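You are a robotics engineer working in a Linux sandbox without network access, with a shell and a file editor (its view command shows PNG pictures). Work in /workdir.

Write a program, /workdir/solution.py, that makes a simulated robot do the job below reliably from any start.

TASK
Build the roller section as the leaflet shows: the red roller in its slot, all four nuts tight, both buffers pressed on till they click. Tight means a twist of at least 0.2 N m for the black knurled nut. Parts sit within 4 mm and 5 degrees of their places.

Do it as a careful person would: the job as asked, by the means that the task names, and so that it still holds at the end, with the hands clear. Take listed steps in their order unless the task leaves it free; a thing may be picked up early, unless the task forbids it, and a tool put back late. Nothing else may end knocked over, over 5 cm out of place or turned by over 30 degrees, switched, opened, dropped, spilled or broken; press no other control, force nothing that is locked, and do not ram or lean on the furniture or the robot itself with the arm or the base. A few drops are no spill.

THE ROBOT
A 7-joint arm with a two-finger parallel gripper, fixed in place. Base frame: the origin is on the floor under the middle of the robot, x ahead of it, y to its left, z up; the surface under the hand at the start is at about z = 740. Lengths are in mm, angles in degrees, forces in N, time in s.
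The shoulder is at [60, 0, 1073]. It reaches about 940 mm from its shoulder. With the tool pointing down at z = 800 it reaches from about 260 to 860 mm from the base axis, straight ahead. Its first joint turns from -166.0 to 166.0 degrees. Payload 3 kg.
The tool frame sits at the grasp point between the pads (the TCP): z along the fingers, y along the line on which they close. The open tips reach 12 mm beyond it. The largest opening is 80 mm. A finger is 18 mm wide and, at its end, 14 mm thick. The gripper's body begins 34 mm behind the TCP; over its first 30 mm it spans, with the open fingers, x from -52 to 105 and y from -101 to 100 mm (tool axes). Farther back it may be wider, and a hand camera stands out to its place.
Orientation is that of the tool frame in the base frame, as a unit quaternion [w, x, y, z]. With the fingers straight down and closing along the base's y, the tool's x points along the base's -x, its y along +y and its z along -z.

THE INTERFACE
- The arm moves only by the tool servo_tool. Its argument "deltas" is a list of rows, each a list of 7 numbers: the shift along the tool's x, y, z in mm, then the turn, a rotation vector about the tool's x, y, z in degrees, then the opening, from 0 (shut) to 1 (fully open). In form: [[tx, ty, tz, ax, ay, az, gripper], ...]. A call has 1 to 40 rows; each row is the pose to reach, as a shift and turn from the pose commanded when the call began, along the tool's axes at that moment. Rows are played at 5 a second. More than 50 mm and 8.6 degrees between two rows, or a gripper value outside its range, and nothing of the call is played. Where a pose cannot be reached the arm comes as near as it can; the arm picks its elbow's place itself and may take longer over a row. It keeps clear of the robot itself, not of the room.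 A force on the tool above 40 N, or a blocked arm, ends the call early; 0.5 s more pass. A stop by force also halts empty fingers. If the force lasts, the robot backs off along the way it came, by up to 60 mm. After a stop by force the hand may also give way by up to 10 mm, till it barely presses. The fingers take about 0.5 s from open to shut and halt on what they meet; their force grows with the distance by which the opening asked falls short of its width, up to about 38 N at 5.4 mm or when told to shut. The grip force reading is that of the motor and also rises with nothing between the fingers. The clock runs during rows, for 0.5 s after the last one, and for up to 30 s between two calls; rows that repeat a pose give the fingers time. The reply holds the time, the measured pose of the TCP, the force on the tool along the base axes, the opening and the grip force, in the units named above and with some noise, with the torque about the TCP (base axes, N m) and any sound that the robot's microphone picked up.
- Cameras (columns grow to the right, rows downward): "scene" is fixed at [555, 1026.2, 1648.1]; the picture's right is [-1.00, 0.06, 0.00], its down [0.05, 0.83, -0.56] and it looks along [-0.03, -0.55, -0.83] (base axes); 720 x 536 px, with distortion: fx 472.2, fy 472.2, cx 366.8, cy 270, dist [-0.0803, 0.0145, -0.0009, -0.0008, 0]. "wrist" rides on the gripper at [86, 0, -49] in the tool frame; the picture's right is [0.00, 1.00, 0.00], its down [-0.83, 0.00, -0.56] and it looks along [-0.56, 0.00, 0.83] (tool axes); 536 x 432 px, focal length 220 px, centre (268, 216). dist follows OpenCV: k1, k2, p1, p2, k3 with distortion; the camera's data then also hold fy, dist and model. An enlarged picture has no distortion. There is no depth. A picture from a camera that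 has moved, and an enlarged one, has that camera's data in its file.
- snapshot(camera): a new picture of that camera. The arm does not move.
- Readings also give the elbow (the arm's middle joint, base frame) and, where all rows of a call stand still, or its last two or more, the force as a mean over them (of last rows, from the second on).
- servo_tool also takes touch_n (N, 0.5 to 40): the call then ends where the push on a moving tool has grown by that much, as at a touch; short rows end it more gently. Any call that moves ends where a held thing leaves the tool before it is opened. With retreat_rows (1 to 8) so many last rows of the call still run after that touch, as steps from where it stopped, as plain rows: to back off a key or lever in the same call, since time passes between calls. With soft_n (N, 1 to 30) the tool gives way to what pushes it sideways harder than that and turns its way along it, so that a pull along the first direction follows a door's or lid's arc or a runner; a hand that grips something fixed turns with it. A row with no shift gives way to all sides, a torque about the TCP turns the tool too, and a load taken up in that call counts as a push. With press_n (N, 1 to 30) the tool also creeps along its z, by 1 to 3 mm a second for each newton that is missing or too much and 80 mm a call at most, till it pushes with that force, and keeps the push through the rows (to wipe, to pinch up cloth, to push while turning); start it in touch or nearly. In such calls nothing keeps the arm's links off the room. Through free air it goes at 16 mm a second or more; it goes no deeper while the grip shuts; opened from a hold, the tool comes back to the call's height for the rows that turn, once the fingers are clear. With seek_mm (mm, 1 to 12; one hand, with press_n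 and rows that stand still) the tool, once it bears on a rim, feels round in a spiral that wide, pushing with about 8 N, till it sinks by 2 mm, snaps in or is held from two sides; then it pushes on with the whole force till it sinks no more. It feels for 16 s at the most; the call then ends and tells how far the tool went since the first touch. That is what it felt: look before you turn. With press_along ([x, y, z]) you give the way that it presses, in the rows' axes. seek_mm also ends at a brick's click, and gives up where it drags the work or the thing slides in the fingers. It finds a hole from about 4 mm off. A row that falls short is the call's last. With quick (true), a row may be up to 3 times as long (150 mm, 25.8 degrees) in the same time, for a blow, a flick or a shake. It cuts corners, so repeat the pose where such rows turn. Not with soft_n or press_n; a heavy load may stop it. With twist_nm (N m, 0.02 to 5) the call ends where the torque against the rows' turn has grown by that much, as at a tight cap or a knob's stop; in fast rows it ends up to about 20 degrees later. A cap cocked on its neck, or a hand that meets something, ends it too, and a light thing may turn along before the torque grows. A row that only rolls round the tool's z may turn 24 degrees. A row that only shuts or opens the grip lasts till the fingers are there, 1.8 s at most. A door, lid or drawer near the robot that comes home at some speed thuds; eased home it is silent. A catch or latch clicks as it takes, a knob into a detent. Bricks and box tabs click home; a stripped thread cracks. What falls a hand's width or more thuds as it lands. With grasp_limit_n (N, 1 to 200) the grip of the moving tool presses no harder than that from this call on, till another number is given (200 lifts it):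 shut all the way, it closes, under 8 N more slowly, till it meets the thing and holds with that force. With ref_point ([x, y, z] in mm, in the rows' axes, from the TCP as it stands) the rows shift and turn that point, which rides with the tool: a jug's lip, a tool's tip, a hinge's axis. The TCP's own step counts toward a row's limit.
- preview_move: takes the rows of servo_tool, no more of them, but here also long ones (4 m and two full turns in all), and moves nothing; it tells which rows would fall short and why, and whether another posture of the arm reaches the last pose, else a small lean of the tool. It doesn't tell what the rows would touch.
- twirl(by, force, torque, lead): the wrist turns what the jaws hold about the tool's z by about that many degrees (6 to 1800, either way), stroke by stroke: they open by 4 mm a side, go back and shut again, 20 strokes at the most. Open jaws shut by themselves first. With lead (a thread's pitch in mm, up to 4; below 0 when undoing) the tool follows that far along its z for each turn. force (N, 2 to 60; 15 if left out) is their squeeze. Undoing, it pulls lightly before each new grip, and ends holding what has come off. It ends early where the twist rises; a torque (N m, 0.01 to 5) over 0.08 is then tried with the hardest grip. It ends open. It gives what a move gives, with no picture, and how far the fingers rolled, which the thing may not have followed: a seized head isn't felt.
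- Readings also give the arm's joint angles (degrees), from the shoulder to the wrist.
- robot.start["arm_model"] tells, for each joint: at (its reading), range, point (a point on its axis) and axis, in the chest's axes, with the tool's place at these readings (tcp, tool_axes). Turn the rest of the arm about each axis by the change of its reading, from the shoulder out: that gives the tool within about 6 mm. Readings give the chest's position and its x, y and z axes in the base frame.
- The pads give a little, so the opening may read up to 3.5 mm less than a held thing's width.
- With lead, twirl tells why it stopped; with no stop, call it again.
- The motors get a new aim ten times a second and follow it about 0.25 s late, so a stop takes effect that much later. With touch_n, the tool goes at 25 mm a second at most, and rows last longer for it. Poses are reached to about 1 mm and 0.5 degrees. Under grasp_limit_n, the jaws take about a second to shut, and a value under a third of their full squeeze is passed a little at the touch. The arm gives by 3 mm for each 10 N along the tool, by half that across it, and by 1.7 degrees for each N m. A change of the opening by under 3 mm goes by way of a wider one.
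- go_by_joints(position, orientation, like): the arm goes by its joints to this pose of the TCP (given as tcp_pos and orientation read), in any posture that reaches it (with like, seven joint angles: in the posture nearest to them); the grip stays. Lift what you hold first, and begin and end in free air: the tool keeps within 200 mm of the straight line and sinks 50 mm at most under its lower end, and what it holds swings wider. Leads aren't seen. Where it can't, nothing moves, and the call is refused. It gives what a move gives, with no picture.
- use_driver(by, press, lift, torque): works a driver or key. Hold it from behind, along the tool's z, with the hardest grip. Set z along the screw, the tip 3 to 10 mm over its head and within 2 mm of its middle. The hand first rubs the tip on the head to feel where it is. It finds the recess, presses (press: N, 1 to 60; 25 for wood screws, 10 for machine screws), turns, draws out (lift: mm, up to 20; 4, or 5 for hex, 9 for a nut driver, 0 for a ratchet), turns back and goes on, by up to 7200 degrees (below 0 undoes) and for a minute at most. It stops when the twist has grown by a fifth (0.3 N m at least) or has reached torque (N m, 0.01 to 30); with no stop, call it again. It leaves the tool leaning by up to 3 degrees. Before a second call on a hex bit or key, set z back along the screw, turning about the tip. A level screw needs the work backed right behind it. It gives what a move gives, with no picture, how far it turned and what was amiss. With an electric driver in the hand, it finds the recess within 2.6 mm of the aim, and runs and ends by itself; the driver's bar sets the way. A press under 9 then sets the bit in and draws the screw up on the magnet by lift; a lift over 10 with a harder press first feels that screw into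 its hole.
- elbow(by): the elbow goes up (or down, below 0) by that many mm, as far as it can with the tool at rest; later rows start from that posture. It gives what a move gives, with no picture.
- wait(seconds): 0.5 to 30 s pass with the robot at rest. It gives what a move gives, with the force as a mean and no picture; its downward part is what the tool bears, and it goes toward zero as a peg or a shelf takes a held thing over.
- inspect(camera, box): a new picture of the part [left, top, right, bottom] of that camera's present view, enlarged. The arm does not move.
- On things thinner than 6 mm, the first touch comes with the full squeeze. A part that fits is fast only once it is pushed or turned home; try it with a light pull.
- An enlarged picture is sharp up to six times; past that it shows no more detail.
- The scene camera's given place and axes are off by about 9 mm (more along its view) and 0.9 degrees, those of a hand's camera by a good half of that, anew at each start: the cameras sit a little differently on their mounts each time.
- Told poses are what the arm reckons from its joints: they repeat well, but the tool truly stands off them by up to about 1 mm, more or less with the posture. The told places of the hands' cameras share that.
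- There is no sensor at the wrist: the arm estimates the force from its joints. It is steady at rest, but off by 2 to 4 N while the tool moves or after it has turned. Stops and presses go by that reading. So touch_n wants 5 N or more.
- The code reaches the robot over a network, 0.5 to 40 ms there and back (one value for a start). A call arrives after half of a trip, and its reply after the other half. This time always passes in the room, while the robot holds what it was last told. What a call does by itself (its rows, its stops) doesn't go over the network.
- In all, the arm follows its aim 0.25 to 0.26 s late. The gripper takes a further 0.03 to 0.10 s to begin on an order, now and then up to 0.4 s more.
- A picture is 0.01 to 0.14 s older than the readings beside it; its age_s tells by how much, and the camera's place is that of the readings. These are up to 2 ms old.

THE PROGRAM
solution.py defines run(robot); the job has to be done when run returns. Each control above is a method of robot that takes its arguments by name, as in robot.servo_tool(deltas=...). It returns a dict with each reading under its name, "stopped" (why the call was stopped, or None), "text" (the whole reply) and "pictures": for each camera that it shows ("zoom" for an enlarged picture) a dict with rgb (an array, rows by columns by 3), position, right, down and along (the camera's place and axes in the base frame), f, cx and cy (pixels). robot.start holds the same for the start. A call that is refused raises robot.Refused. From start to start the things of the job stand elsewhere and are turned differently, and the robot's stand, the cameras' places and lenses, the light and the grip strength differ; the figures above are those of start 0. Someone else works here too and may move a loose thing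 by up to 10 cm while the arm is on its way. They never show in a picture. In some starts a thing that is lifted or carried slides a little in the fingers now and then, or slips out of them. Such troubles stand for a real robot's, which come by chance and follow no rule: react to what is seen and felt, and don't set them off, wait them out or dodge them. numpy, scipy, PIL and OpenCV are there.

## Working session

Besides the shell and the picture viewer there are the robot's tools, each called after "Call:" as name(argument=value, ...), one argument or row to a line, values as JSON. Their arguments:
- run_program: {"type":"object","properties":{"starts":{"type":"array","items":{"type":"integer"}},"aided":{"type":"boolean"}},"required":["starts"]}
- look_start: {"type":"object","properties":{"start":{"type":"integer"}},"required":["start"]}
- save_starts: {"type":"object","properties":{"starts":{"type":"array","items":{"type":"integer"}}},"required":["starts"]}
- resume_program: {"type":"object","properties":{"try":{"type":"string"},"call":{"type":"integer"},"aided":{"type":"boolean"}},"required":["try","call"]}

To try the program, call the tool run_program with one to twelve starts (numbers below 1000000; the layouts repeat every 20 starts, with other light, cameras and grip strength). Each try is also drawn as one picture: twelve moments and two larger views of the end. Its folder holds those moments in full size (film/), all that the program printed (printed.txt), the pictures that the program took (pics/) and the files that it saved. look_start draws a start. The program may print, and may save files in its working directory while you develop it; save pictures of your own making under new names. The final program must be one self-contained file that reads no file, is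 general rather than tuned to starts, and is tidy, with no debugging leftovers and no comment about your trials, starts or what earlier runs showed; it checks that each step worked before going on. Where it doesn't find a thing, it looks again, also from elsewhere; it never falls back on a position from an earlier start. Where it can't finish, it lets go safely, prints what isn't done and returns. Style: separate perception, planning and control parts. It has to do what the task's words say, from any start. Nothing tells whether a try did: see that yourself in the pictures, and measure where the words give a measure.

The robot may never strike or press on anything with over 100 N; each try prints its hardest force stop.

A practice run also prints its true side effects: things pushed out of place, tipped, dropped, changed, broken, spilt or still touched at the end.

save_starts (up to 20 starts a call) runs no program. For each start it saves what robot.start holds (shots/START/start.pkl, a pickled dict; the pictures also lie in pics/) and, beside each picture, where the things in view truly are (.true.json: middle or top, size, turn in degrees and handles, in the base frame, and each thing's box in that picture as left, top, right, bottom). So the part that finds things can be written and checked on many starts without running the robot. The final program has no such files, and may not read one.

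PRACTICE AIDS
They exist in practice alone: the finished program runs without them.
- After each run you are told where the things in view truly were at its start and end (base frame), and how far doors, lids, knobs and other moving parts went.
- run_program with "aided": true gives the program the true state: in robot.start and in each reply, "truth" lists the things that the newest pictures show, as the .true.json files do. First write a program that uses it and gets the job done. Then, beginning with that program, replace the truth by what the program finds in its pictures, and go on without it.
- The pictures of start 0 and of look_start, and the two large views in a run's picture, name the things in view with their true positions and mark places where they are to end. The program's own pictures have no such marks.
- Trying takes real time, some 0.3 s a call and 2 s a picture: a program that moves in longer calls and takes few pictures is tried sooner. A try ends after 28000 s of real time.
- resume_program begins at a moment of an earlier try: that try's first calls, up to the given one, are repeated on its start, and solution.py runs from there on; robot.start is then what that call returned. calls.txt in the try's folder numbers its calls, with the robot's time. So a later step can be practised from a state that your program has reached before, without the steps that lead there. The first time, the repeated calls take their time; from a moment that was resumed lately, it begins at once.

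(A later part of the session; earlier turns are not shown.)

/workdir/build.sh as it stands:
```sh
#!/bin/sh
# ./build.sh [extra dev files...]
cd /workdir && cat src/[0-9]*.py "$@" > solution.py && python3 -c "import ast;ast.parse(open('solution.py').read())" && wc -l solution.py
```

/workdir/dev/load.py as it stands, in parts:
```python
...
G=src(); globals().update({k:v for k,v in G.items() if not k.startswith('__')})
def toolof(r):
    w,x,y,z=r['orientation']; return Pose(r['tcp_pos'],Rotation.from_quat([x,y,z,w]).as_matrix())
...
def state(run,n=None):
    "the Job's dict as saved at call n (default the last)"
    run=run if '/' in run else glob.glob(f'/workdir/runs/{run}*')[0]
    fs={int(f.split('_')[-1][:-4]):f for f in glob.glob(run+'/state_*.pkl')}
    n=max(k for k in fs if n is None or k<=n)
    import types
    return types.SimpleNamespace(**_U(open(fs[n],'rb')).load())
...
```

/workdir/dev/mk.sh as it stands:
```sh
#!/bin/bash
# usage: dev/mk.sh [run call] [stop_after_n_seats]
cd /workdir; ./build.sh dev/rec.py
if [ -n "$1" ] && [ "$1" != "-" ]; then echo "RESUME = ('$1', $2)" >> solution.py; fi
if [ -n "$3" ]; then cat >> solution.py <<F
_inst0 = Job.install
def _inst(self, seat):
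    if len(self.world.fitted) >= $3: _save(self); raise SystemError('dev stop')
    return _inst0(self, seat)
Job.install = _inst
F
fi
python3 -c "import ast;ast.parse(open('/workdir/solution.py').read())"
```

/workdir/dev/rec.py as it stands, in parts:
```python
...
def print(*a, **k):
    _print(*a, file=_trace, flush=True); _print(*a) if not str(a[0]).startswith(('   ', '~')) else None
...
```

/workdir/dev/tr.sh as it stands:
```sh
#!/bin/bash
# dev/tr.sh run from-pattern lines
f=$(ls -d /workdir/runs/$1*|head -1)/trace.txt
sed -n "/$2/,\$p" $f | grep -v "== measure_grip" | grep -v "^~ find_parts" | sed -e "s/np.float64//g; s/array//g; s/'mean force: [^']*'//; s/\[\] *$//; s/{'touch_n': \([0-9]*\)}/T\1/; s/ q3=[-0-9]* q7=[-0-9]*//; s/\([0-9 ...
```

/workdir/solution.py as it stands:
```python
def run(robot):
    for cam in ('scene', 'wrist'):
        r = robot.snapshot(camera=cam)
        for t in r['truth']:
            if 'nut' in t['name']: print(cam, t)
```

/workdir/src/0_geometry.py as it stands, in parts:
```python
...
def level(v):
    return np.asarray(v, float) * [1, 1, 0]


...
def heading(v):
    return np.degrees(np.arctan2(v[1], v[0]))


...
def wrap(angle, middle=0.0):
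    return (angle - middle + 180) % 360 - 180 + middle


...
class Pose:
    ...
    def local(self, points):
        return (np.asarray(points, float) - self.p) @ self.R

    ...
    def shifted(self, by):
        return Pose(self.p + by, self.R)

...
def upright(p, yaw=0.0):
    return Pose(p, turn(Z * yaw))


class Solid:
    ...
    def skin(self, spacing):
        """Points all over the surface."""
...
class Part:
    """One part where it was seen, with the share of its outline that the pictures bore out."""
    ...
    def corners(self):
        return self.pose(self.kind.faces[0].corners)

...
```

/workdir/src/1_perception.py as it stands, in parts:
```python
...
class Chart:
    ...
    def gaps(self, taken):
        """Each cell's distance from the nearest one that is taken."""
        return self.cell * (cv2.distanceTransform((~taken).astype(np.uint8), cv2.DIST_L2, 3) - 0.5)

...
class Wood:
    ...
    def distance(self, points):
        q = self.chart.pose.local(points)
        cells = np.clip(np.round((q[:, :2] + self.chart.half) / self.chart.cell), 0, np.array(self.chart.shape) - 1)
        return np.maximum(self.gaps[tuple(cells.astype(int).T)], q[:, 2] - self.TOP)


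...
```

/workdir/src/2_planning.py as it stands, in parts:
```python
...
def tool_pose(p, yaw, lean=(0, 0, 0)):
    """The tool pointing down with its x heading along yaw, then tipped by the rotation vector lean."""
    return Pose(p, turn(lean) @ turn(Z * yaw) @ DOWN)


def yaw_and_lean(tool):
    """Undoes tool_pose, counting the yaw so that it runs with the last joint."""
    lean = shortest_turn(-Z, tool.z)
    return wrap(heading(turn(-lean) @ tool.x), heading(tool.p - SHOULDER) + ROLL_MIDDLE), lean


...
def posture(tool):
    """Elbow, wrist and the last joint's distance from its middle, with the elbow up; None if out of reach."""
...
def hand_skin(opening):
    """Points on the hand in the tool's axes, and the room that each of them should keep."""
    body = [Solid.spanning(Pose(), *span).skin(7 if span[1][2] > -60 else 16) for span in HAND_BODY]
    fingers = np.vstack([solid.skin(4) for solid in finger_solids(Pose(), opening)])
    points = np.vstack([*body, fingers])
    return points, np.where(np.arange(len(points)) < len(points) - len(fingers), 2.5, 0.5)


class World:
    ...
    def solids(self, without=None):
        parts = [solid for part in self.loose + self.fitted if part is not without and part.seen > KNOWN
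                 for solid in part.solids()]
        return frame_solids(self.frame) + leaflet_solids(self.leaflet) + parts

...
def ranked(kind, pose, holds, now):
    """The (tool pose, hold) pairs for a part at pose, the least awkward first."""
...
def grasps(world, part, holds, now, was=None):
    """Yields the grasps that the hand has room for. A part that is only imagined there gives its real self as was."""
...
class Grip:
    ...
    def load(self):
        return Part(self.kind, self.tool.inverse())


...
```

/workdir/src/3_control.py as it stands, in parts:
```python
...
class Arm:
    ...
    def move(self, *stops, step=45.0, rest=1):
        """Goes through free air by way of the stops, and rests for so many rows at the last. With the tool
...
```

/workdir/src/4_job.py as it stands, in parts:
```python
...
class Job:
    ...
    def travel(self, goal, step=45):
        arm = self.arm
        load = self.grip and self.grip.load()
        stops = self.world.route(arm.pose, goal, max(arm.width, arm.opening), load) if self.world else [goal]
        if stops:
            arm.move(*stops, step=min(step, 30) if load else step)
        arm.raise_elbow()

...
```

```bash
cd /workdir/dev && cat > /tmp/t.py <<'E'
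import sys; sys.path.insert(0,'/workdir/dev')
from load import *
st=state('037_start105',299); w=st.world
part=Part(NUT,upright((682.5,442.9,745.7),135),1.0); solids=w.solids()
print(w.frame.local(part.pose.p), np.linalg.norm(level(part.pose.p-SHOULDER)))
now=tool_pose((674,436,860),300)
res=[]
for tool,hold in ranked(NUT,part.pose,CARRYING_HOLDS[NUT]+FREEING_HOLDS[NUT],now):
    a=posture(tool); skin,keep=hand_skin(33); pts=tool(skin); g=w.gaps(pts,solids)-keep
    y,l=yaw_and_lean(tool)
    res.append((round(g.min(),1), a is not None and round(a[2]), round(y-heading(tool.p-SHOULDER)), (w.frame.R.T@-tool.z).round(2), round(tool.p[2]), skin[g.argmin()].round()))
ok=[r for r in res if r[1] is not False]
print(len(res),len(ok))
for r in sorted(ok,key=lambda r:-r[0])[:8]: print(r)
print()
for r in sorted(res,key=lambda r:-r[0])[:6]: print(r)
for d in range(740,840,10): print(d,[posture(tool_pose(SHOULDER*X+X*d+Z*758,270,Y*-l)) is not None for l in (0,5,10,15,20,30)])
E
python3 /tmp/t.py
```

```text
[-85.18 -91.96   5.79] 763.9807981880173
456 298
(np.float64(4.7), 145, 370, array([-0.,  0.,  1.]), 761, array([-66., -20., -52.]))
(np.float64(3.2), 145, 370, array([-0.,  0.,  1.]), 760, array([-66., -20., -52.]))
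(np.float64(1.7), 145, 370, array([-0.,  0.,  1.]), 758, array([-66., -20., -52.]))
(np.float64(-2.3), 130, 355, array([-0.,  0.,  1.]), 761, array([-31.,  94., -34.]))
(np.float64(-2.3), 160, 385, array([-0.,  0.,  1.]), 761, array([-31., -94., -34.]))
(np.float64(-3.8), 130, 355, array([-0.,  0.,  1.]), 760, array([-24., 101., -34.]))
(np.float64(-3.8), 160, 385, array([-0.,  0.,  1.]), 760, array([-31., -87., -34.]))
(np.float64(-5.3), 130, 355, array([-0.,  0.,  1.]), 758, array([-24., 101., -34.]))

(np.float64(6.3), False, 370, array([-0.  , -0.26,  0.97]), 761, array([  9., -31.,  12.]))
(np.float64(5.6), False, 370, array([-0.  , -0.17,  0.99]), 759, array([  9., -31.,  12.]))
(np.float64(4.7), 145, 370, array([-0.,  0.,  1.]), 761, array([-66., -20., -52.]))
(np.float64(4.1), False, 370, array([-0.  , -0.17,  0.99]), 758, array([  9., -31.,  12.]))
(np.float64(4.0), False, 204, array([ 0.09, -0.33,  0.94]), 759, array([ 31., 101., -34.]))
(np.float64(4.0), False, 190, array([-0.  , -0.34,  0.94]), 759, array([ -9., -31.,  12.]))
740 [True, True, True, True, True, False]
750 [True, True, True, True, True, True]
760 [True, True, True, True, True, True]
770 [True, True, True, True, True, True]
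780 [True, True, True, True, True, True]
790 [False, True, True, True, True, True]
800 [False, True, True, True, True, True]
810 [False, False, True, True, True, True]
820 [False, False, False, True, True, True]
830 [False, False, False, True, True, True]
```

```bash
cd /workdir/dev && cat > nutmap.py <<'E'
"offline: where can a flat nut be picked"
import sys
from load import *
def go(a):
    run,call,rr,y=a
    G['ROLL_RANGE']=rr
    st=state(run,call); w=st.world; seats=st.seats; w.fitted=[s.part for s in seats[:7]]; w.loose=[p for p in w.loose if p.kind in (NUT,BUFFER)]
    now=tool_pose(w.frame((0,0,200)),heading(w.frame.p-SHOULDER)+270); row=''
    for x in range(-300,301,30):
        p=w.frame((x,y,5.5)); part=Part(NUT,upright(p,heading(w.frame.x)),1.0)
        if w.gaps(part.corners()+Z*1,w.solids()).min()<0:
            part.pose=part.pose.shifted(Z*6)
            if w.gaps(part.corners()+Z*1,w.solids()).min()<0: row+=' '; continue
        if w.wood.distance(part.corners()).min()<0: row+='w'; continue
        row+='.' if next(grasps(w,part,CARRYING_HOLDS[NUT],now),None) else 'f' if next(grasps(w,part,FREEING_HOLDS[NUT],now),None) else 'X'
    return row
if __name__=='__main__':
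    from multiprocessing import Pool
    ys=(-140,-125,-110,-95,-80,-20,0,20,80,95,110,125,140)
    with Pool(2) as p:
        cols=[p.map(go,[(r,c,int(rr),y) for y in ys]) for r,c in (('037_start105',299),('037_start101',300)) for rr in sys.argv[1:]]
    for k,y in enumerate(ys): print('%4d'%y,' | '.join(c[k] for c in cols))
E
time python3 nutmap.py 138 155
```

```text
-140 XXX.ff............... | XXX.ff............... | XXX.f................ | XXX.f................
-125 X..X............X.... | X..X................. | X..X................. | X..X.................
-110 .....XXXXXX......X... | .....XX..........X... | .....X.XXXXX......... | .....X...............
 -95 ....XXXXXXX.......... | ....X................ | .....XXXXXXX......... | .....................
 -80 ...XXXXXXX....XXXX... | ...XXXXXXX....XXXX... | ...XXXXXXXXX......... | ...XXXXX.............
 -20 ww..XX X X X X XX .ww | ww..XX X X X X XX .ww | ww..XX XXX XXX XX .w  | ww..XX XXX XXX XX .w 
   0 ww..XX X X X X XX .ww | ww..XX X X X X XX .ww | ww..XX XXX XXX XX .   | ww..XX XXX XXX XX .  
  20 ww..XX X X X X XX .ww | ww..XX X X X X XX .ww | ww..XX XXX XXX XX .w  | ww..XX XXX XXX XX .w 
  80 ..................... | ..................... | .........w......w.... | .........w......w....
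  95 ........XwX.....wf... | ........XwX.....wf... | ........XwX.....wf... | ........XwX.....wf...
 110 w.w.w...XwX....Xw.... | w.w.w...XwX....Xw.... | wwwww...XwX....Xwf... | wwwww...XwX....Xwf...
 125 wwwww...Xwwwwwwww.... | wwwww...Xwwwwwwww.... | wwwwwX..XwwwwwwwwX... | wwwwwX..XwwwwwwwwX...
 140 wwwwwX..Xwwwwwwww.... | wwwwwX..Xwwwwwwww.... | wwwwwX..XwwwwwwwwX... | wwwwwX..XwwwwwwwwX...
real	5m58.145s
user	11m26.696s
sys	0m0.206s
```

```bash
cd /workdir && dev/mk.sh 037_start111 615 && cat >> solution.py <<'E'
def _exp(self):
    arm = self.arm
    for p, sign in (((682, 443, 880), 1), ((560, 440, 900), -1)):
        az = heading(np.array(p) - SHOULDER)
        self.travel(tool_pose(p, az + 225 + sign * 120))
        for off in (130, 140, 145, 150, 155, 160):
            arm.move(tool_pose(p, az + 225 + sign * off), rest=6)
            arm.move(tool_pose(np.array(p) - Z * 20, az + 225 + sign * off), tool_pose(p, az + 225 + sign * off), step=5)
            r = REC.log[-1][2]
            print(sign * off, r['joint angles'], r['elbow'], posture(arm.pose)[0].round(), round(posture(arm.pose)[2]), [l[-18:] for l in r['text'].split('\n') if l.startswith('joints allow')])
Job.build = _exp
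E
```

```text
1928 solution.py
```

Call:
resume_program(
  try="037_start111",
  call=615,
)

```text
start 111: the program ran to its end; ended at 1152 s after 31 calls; force stops 0; side effects: none; picture: runs/039_start111/film.png
truly, at the start (base frame, mm): grey drum roller middle [695.0, 90.0, 770.0], turned 135.0 degrees; grey drum roller middle [599.0, 186.0, 770.0], turned 135.0 degrees; grey drum roller middle [827.0, 170.0, 770.0], turned 135.0 degrees; red brake roller middle [647.0, 138.0, 770.0], turned 135.0 degrees; grey drum roller middle [779.0, 218.0, 770.0], turned 135.0 degrees; blue keeper bar middle [445.0, 422.0, 758.0], turned 134.0 degrees; blue keeper bar middle [388.0, 369.0, 758.0], turned 133.0 degrees; black knurled nut middle [383.0, 671.0, 753.0], turned 135.0 degrees; black knurled nut middle [339.0, 690.0, 753.0], turned 134.0 degrees; yellow end buffer middle [319.0, 746.0, 768.0], turned 139.0 degrees; black knurled nut middle [351.0, 642.0, 753.0], turned 133.0 degrees; black knurled nut middle [279.0, 679.0, 753.0], turned 123.0 degrees; yellow end buffer middle [258.0, 723.0, 768.0], turned 138.0 degrees; leaflet middle [336.0, 215.0, 873.0], turned 135.0 degrees
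truly, at the end (base frame, mm): grey drum roller middle [650.0, 349.0, 782.0], turned 135.0 degrees; grey drum roller middle [605.0, 394.0, 782.0], turned 135.0 degrees; grey drum roller middle [559.0, 439.0, 782.0], turned 135.0 degrees; red brake roller middle [514.0, 485.0, 782.0], turned 135.0 degrees; grey drum roller middle [469.0, 529.0, 782.0], turned 135.0 degrees; blue keeper bar middle [591.0, 471.0, 790.0], turned 135.0 degrees; blue keeper bar middle [527.0, 406.0, 790.0], turned 135.0 degrees; black knurled nut middle [722.0, 339.0, 800.0], turned 109.0 degrees; black knurled nut middle [218.0, 546.0, 745.0], turned -19.0 degrees; yellow end buffer middle [319.0, 746.0, 768.0], turned 139.0 degrees; black knurled nut middle [459.0, 602.0, 800.0], turned 117.0 degrees; black knurled nut middle [658.0, 275.0, 800.0], turned 107.0 degrees; yellow end buffer middle [258.0, 723.0, 768.0], turned 138.0 degrees; leaflet middle [336.0, 215.0, 873.0], turned 135.0 degrees
130 [34.9, 52.3, 0.8, 66.7, -0.6, 61.1, -174.8] [306.0, 173.1, 1201.1] [ 305.  174. 1201.] 130 ['of: [310.0, -40.0]']
140 [33.4, 52.2, 3.2, 67.0, -2.8, 61.0, -183.8] [307.9, 169.0, 1202.0] [ 305.  174. 1202.] 140 ['of: [320.0, -30.0]']
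145 [33.9, 52.2, 2.4, 66.8, -2.2, 61.0, -189.1] [306.9, 170.1, 1201.0] [ 305.  174. 1201.] 145 ['of: [330.0, -20.0]']
150 [33.0, 52.2, 3.9, 67.0, -3.5, 60.9, -193.6] [308.9, 168.1, 1202.0] [ 304.  174. 1202.] 150 ['of: [330.0, -20.0]']
155 [32.1, 52.4, 5.2, 66.8, -4.7, 61.1, -197.7] [311.0, 166.2, 1201.0] [ 305.  174. 1201.] 155 ['of: [340.0, -20.0]']
160 [31.1, 52.4, 6.6, 66.8, -6.1, 61.2, -202.5] [311.9, 163.9, 1201.0] [ 305.  174. 1201.] 160 ['of: [340.0, -10.0]']
-130 [62.4, 34.1, -24.0, 99.6, 17.6, 50.0, 74.4] [201.0, 197.1, 1293.1] [ 237.  156. 1299.] -130 ['of: [60.0, -320.0]']
-140 [63.6, 34.5, -25.4, 99.2, 18.4, 50.6, 83.9] [198.9, 198.9, 1290.9] [ 237.  156. 1299.] -140 ['of: [50.0, -330.0]']
-145 [64.0, 34.5, -25.9, 99.3, 18.8, 50.6, 88.6] [198.0, 200.2, 1290.9] [ 237.  156. 1299.] -145 ['of: [50.0, -340.0]']
-150 [64.4, 34.7, -26.5, 99.2, 19.3, 50.7, 93.3] [197.0, 201.1, 1290.8] [ 237.  155. 1299.] -150 ['of: [40.0, -340.0]']
-155 [64.8, 34.9, -26.9, 99.2, 19.7, 50.8, 97.9] [196.0, 202.0, 1290.0] [ 237.  156. 1299.] -155 ['of: [40.0, -350.0]']
-160 [65.6, 34.8, -27.7, 99.5, 19.9, 50.5, 103.1] [193.9, 203.1, 1290.9] [ 236.  155. 1300.] -160 ['of: [30.0, -350.0]']
The roller section is built.
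real time 26.490654945373535
```

```bash
cd /workdir && dev/tr.sh 037_start101 "== place roller 1" 24 170; echo; dev/tr.sh 037_start105 "#469 " 8 200; python3 dev/wind.py runs/037_start105 2>&1 | tail -8 | cut -c1-220; cat dev/wind.py
```

```text
~ == place roller 1 real 96
 #40 servo n=33 p=[706.5, 42.8, 848.1] F=[-0.3, -0.4, -4.2] M=-0.04 w=73.1 t=79.8 
 #41 servo n=5 T10 p=[706.1, 42.5, 836.2] F=[1.6, -0.6, 0.3] M=0.2 w=73.1 t=81.3 
 #42 servo n=3 p=[706.0, 42.5, 836.0] F=[0.9, -1.4, 0.1] M=0.23 w=73.1 t=82.4 
~ measure_grip (([ 0.18, -0.08, 19.19]), ([0.2 , 0.06, 0.06]), 'part', ([706.13, 42.45, 817.13]))
 #44 servo n=3 p=[705.4, 41.9, 836.7] F=[1.4, 0.9, -1.1] M=0.11 w=73.1 t=83.6 
 #45 servo n=8 T7 p=[705.5, 42.6, 813.5] F=[0.0, -3.5, 1.8] M=0.06 w=70.7 t=85.7 
 #46 servo n=10 T7 p=[705.9, 42.5, 806.3] F=[-1.4, 2.3, -0.6] M=-0.23 w=67.7 t=88.0 ["stopped in row 9: the force on the tool changed by as much as was asked; the command
 #47 servo n=8 p=[704.8, 42.0, 839.1] F=[-0.9, 3.6, -3.3] M=-0.1 w=67.7 t=90.1 
roller 1: roller 1 did not go down into its place
~ == recover roller 1 real 124
 #48 servo n=3 {'grasp_limit_n': 200} p=[704.8, 42.0, 839.0] F=[0.0, 4.4, -3.1] M=-0.1 w=67.7 t=91.3 
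 #49 servo n=7 T25 p=[704.5, 42.2, 869.9] F=[-0.2, -1.1, -1.5] M=-0.13 w=67.7 t=93.4 
~ == place roller 1 real 126
 #50 servo n=3 p=[705.2, 42.6, 848.9] F=[-2.5, -1.9, -0.9] M=0.05 w=67.7 t=94.7 
 #51 servo n=5 T10 p=[705.5, 42.2, 837.7] F=[2.5, 1.6, -2.3] M=-0.11 w=67.7 t=96.2 
 #52 servo n=3 p=[705.5, 42.2, 837.7] F=[2.8, 1.3, -2.5] M=-0.11 w=67.7 t=97.3 
~ measure_grip (([-0.03, -0.22, 23.18]), ([0.67, 0.09, 0.24]), 'part', ([705.65, 42.39, 814.28]))
 #54 servo n=3 p=[705.4, 42.5, 840.8] F=[1.1, 0.0, -1.9] M=-0.05 w=67.7 t=98.5 
~ measure_grip (([-0.14, -0.24, 23.24]), ([0.69, 0.07, 0.16]), 'part', ([705.23, 42.67, 817.42]))
 #56 servo n=3 p=[705.4, 42.4, 840.8] F=[1.2, -0.9, -1.5] M=-0.07 w=67.7 t=99.8 
 #57 servo n=8 T7 p=[705.3, 42.3, 816.8] F=[0.6, 2.5, -0.3] M=-0.05 w=67.7 t=101.9 
 #58 servo n=9 T7 p=[705.4, 42.2, 805.8] F=[-0.6, 0.1, 1.1] M=0.09 w=67.7 t=104.2 
 #59 servo n=3 {'grasp_limit_n': 200} p=[705.5, 42.3, 805.0] F=[-0.9, -0.2, -0.1] M=-0.03 w=79.9 t=105.5 

 #469 servo n=11 T6 p=[458.5, 601.2, 824.5] F=[-0.7, -0.3, 1.0] M=0.01 w=25.2 t=894.0 ["stopped in row 9: the force on the tool changed by as much as was asked; the commanded pose now lies on the row'
 #470 servo n=8 {'press_n': 8, 'press_along': [0.11, 0.01, 0.99], 'seek_mm': 4} p=[459.0, 600.0, 819.6] F=[-0.4, 0.1, 0.7] M=0.06 w=25.2 t=899.2 [, 'the tool went since the first touch: [0.6, -1.2, -4
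 #471 servo n=3 {'grasp_limit_n': 200} p=[459.0, 600.0, 819.6] F=[-1.4, -0.1, 0.4] M=0.11 w=35.3 t=900.5 
 #472 servo n=10 p=[459.1, 599.9, 879.9] F=[-0.6, -0.9, -0.7] M=-0.08 w=35.3 t=903.0 
~ == tighten nut 2 real 854
 #473 servo n=15 p=[457.6, 601.3, 863.8] F=[0.0, -0.2, 0.7] M=0.07 w=35.3 t=906.6 
 #474 elbow n=0 {'by': 10.91} p=[457.5, 601.3, 863.3] F=[-0.7, -0.5, 0.1] M=0.14 w=35.3 t=907.6 
~ locate nut (([0.23, 0.01, 2.4 ]), ([-0.26, 0.93, 0. ]), (0.96))
#587 [657.4, 275.4, 813.4] gf27.8 w25.2: FULL w25.2 dM-0.28 
#590 [656.4, 275.6, 812.8] gf27.1 w25.0: FULL w24.7 dM0.45 
#593 [656.7, 275.6, 812.1] gf26.9 w25.2: FULL w25.2 dM0.03 
#596 [657.5, 275.5, 812.3] gf27.3 w25.0: FULL w24.7 dM0.34 
#599 [656.7, 275.5, 810.9] gf27.0 w25.2: FULL w25.0 dM0.02 
#602 [656.8, 275.3, 810.7] gf27.0 w25.2: 25.2(0.16) 25.0(-0.06) 24.7(0.04) 24.7(0.24) 24.7(0.22) 25.0(0.32) 25.2(0.34)
#612 [657.4, 275.5, 811.8] gf27.2 w25.2: 25.2(-0.06) 25.0(0.02) 24.7(0.15) 24.7(0.29) 24.7(0.18) 25.0(0.52) 25.2(0.21)
#622 [657.1, 275.5, 812.0] gf27.0 w25.2: 25.2(0.14) 25.0(0.16) 24.7(0.02) 24.7(0.20) 24.7(0.39) 25.0(0.19) 25.2(0.32)
import sys; from load import *
log=pickle.load(open(sys.argv[1]+'/log.pkl','rb'))
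line=''; 
for i,(n,kw,r) in enumerate(log):
    if n!='servo_tool': continue
    if kw.get('grasp_limit_n')==30:
        if line: print(line)
        line=f"#{i} {r['tcp_pos']} gf{r['gripper_force']} w{r['gripper_width']}:"; on=True; m0=r['moment'][2]
    elif line and 'twist_nm' in kw: line+=f" FULL w{r['gripper_width']} dM{r['moment'][2]-m0:.2f} {'STOP' if r['stopped'] else ''}"
    elif line and len(kw['deltas'])==1: line+=f" {r['gripper_width']}({r['moment'][2]:.2f})"
    elif line: print(line); line=''
```

```bash
cd /workdir && python3 dev/wind.py runs/037_start105 | awk -F'[# ]' '$2>470 && $2<550' | cut -c1-220; python3 - <<'E'
import pickle
log=pickle.load(open('/workdir/runs/037_start105/log.pkl','rb'))
print(log[470][2]['text'].split('\n')[-1])
E
echo; for s in 100 101 106 110; do python3 dev/wind.py runs/037_start$s | sed -e 's/([-0-9.]*)//g; s/dM.*//; s/\[[^]]*\]//; s/gf[0-9.]* //' | awk '/FULL/{n++; next} {if(n) printf "\n  (%d full) ", n; n=0; $1=""; printf "|%s", $0}' | sed 's/2\([45]\)\./\1./g; s/w//g' | cut -c1-200; done
```

```text
#478 [457.6, 601.4, 819.4] gf27.4 w25.2: FULL w25.2 dM-0.25 
#481 [457.6, 601.4, 818.8] gf27.2 w24.7: FULL w24.7 dM0.01 
#484 [457.5, 601.4, 818.1] gf27.4 w25.2: FULL w25.2 dM-0.32 
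#487 [457.9, 601.7, 817.1] gf26.8 w24.7: FULL w24.7 dM-0.43 
#490 [457.4, 601.5, 816.8] gf27.2 w25.2: FULL w25.2 dM0.60 
#493 [456.8, 601.1, 816.2] gf26.9 w25.0: FULL w24.7 dM-0.22 
#496 [457.6, 601.6, 815.5] gf26.7 w25.2: FULL w25.2 dM0.10 
#499 [458.1, 601.8, 814.7] gf27.3 w25.2: FULL w25.2 dM-0.46 
#502 [457.6, 601.3, 814.7] gf27.1 w24.7: FULL w24.7 dM-0.09 
#505 [457.3, 601.4, 814.4] gf27.0 w25.2: FULL w25.2 dM0.05 
#508 [457.1, 601.3, 813.7] gf27.8 w24.7: FULL w24.7 dM-0.15 
#511 [457.4, 601.4, 812.3] gf27.4 w25.2: FULL w25.2 dM0.02 
#514 [458.2, 601.9, 812.0] gf26.1 w25.0: FULL w24.7 dM-0.22 
#517 [458.2, 601.6, 810.2] gf27.1 w25.4: FULL w25.2 dM0.45 
#520 [458.3, 602.0, 810.9] gf27.1 w24.7: 25.0(0.45) 25.2(0.35)
#525 [457.4, 601.5, 812.0] gf26.9 w24.7: 25.0(0.36) 25.0(0.17)
#530 [457.4, 601.1, 812.0] gf26.2 w24.7: 25.0(0.39) 25.0(0.27)
stopped in row 8: it sank and bears again, or is held from two sides; the commanded pose is now the measured one


  (14 full) | 5.5: 5.5 5.5 5.3 5.3 5.1 5.1 5.1 5.1 5.3 5.5 5.5| 5.3: 5.3 5.3 5.3 5.1 4.8 4.6 4.6 4.8 5.1 5.3| 5.3: 5.5 5.5 5.5 5.3 5.3 5.1 5.1 5.1 5.3 5.3 5.5 5.5
  (14 full) | 5.5: 5.5 5.5 5.3 5.3 5.1 5.1 5.1 5.1 5.3 5.3 5.5 5.5| 5.5: 5.5 5.5 5.5 5.3 5.1 5.1 5.1 5.1 5.3 5.3 5.5 5.5| 5.3: 5.5 5.5 5.5 5.3 5.3 5.1 5.1 5.1 5.3 5.3 5.5 5.5
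  (14 full) | 5.5: 5.5 5.3 5.1 5.1 5.1 5.1 5.3 5.3 5.5 5.5| 5.5: 5.5 5.3 5.3 5.1 5.1 5.1 5.1 5.3 5.5 5.5| 5.3: 5.3 5.3 4.8 4.8 4.6 4.6 4.8 5.1 5.3
  (14 full) | 5.5: 5.3 5.3 5.1 5.1 5.1 5.3 5.3 5.5 5.5| 5.5: 5.3 5.3 5.1 5.1 5.1 5.1 5.3 5.5 5.5| 5.5: 5.3 5.3 5.1 5.1 5.1 5.1 5.3 5.5 5.5

  (14 full) | 5.4: 5.4 5.0 4.8 4.8 4.8 4.8 5.0 5.4 5.4| 5.4: 5.4 5.2 5.0 4.8 4.8 5.0 5.0 5.4 5.4| 5.4: 5.4 5.2 5.0 4.8 4.8 4.8 5.0 5.4 5.4
  (14 full) | 5.0: 5.0 5.0 5.4 5.6| 5.0: 5.0 5.0 4.8 5.2 5.4| 4.8: 4.8 4.8 5.0 5.0 5.4 5.4
  (14 full) | 5.2: 5.4 5.4 5.4 5.4 5.0 4.8 4.8 4.8 5.0 5.0 5.4 5.4| 5.2: 5.4 5.4 5.4 5.4 5.0 5.0 4.8 4.8 4.8 5.0 5.4 5.4| 5.0: 5.4 5.4
  (14 full) | 5.4: 5.0 4.8 4.8 4.8 5.0 5.2 5.4| 5.4: 5.2 4.8 4.8 4.8 5.0 5.0 5.4 5.4| 5.6: 5.4 5.4 5.0 5.0 5.2 5.4 5.6

  (14 full) | 4.7: 5.0 5.2| 4.7: 5.0 5.2| 4.7: 4.7 5.2 5.2
  (14 full) | 5.2: 5.2 5.2 5.2 5.0 5.0 4.7 4.7 5.0 5.0| 5.2: 5.2 5.2 5.2 5.0 5.0 4.7 4.7 4.7 5.0 5.2| 5.2: 5.2 5.2 5.2 5.2 5.0 4.7 4.7 4.7 5.0 5.2
  (14 full) | 5.2: 5.2 5.2 5.2 5.2 5.0 4.7 4.7 4.7 5.0 5.2| 5.2: 5.2 5.2 5.2 5.2 5.0 4.7 4.7 4.7 5.0 5.0| 5.0: 5.2 5.2 5.2 5.2 5.0 5.0 4.7 4.7 5.0 5.0
  (14 full) | 5.0: 5.0 4.7 4.7 4.7 5.0 5.2| 5.0: 5.0 4.7 4.7 4.7 5.0 5.2| 5.2: 5.0 4.7 4.7 4.7 5.0 5.2

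  (14 full) | 5.5: 5.5 5.5 5.2 5.2 5.0 5.0 5.0 5.0 5.2 5.5 5.5| 5.5: 5.5 5.5 5.5 5.2 5.0 5.0 5.0 5.2 5.2 5.5 5.5| 5.5: 5.5 5.5 5.5 5.2 5.0 5.0 5.0 5.0 5.2 5.5 5.5
  (14 full) | 5.0: 5.0 5.0 5.2 5.2 5.5 5.5| 5.2: 5.0 5.0 5.0 5.2 5.5 5.5| 4.7: 4.7 4.7 4.7 4.7 5.0 5.2
  (14 full) | 5.5: 5.5 5.5 5.5 5.2 5.0 5.0 5.0 5.2 5.2 5.5 5.5| 5.5: 5.5 5.5 5.5 5.2 5.2 5.0 5.0 4.7 5.0 5.2| 5.2: 5.2 5.2 5.2 5.0 4.7 4.7 4.7 4.7 4.7 5.0 5.2
  (14 full) | 5.2: 5.0 4.7 4.7 4.7 5.0 5.0| 5.2: 5.2 5.0 5.0 5.0 5.2 5.2 5.5 5.5| 5.5: 5.2 5.0 5.0 5.0 5.2 5.2 5.5 5.5
```

```bash
cd /workdir && ls runs/037_start100; cd dev && cat > /tmp/t.py <<'E'
import sys; sys.path.insert(0,'/workdir/dev')
from load import *
T={100:([(383,671,135),(343,711,135),(343,612,138),(313,652,143)],[112,111,114,120]),
103:([(383,671,135),(359,709,135),(337,612,137),(294,684,136)],[114,113,115,113]),
104:([(383,671,135),(341,695,124),(355,623,135),(301,668,135)],[112,60,114,114]),
105:([(383,671,135),(337,727,131),(340,629,135),(301,668,135)],[115,133,117,0]),
106:([(386,687,133),(332,723,133),(357,629,130),(315,651,145)],[105,111,107,123]),
109:([(375,657,131),(337,695,143),(340,613,129),(301,668,135)],[108,122,107,113]),
110:([(367,664,139),(319,716,153),(340,629,135),(301,668,135)],[112,125,109,122]),
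111:([(383,671,135),(339,690,134),(351,642,133),(279,679,123)],[109,117,107,0]),
101:([(754,217,85),(729,274,95),(702,206,91),(685,260,90)],[69,79,58,74])}
for s,(ini,fin) in T.items():
    log=pickle.load(open(f'/workdir/runs/037_start{s}/log.pkl','rb')); out=[]; k=0
    for i,(n,kw,r) in enumerate(log):
        if n!='servo_tool': continue
        if kw.get('grasp_limit_n')==200 and kw['deltas'][-1][6]==0 and 23<r['gripper_width']<27 and len(kw['deltas'])==3 and log[i-1][1].get('touch_n')==7 and r['tcp_pos'][2]<790: g=toolof(r)
        if kw.get('touch_n')==6:
            t=toolof(r); d=wrap(heading(t.x)-heading(g.x)); j=min(ini,key=lambda a:np.hypot(a[0]-g.p[0],a[1]-g.p[1])); dist=np.hypot(j[0]-g.p[0],j[1]-g.p[1])
            out.append(f'{j[2]}{d:+.0f}={j[2]+d:.0f}->{fin[k]}'+(f'(moved {dist:.0f})' if dist>6 else '')); k+=1
    print(s,'   '.join(out))
E
python3 /tmp/t.py
```

```text
calls.txt
film
film.png
log.pkl
pics
printed.txt
solution.py
state_108.pkl
state_144.pkl
state_196.pkl
state_221.pkl
state_272.pkl
state_28.pkl
state_380.pkl
state_48.pkl
state_491.pkl
state_599.pkl
state_68.pkl
state_702.pkl
state_728.pkl
state_88.pkl
trace.txt
100 135+1=136->112   135+0=135->111   138+0=138->114   143+0=143->120
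103 135-0=135->114   135-0=135->113   137+1=138->115   136-0=136->113
104 135-0=135->112   135-15=120->60(moved 16)   135+0=135->114   135-0=135->114
105 131-0=131->115   135+15=150->133   135+0=135->117
106 133+0=133->105(moved 31)   133+0=133->111   130-0=130->107   145+0=145->123
109 131-1=130->108   143-0=143->122   129-0=129->107   135+0=135->113
110 139+0=139->112   139+0=139->125(moved 17)   135+0=135->109   135+0=135->122(moved 373)
111 135+0=135->109   133-0=133->117   123+0=123->107   123+1=124->0(moved 146)
101 85+0=85->69   95+0=95->79   91-15=76->58   90+0=90->74
```

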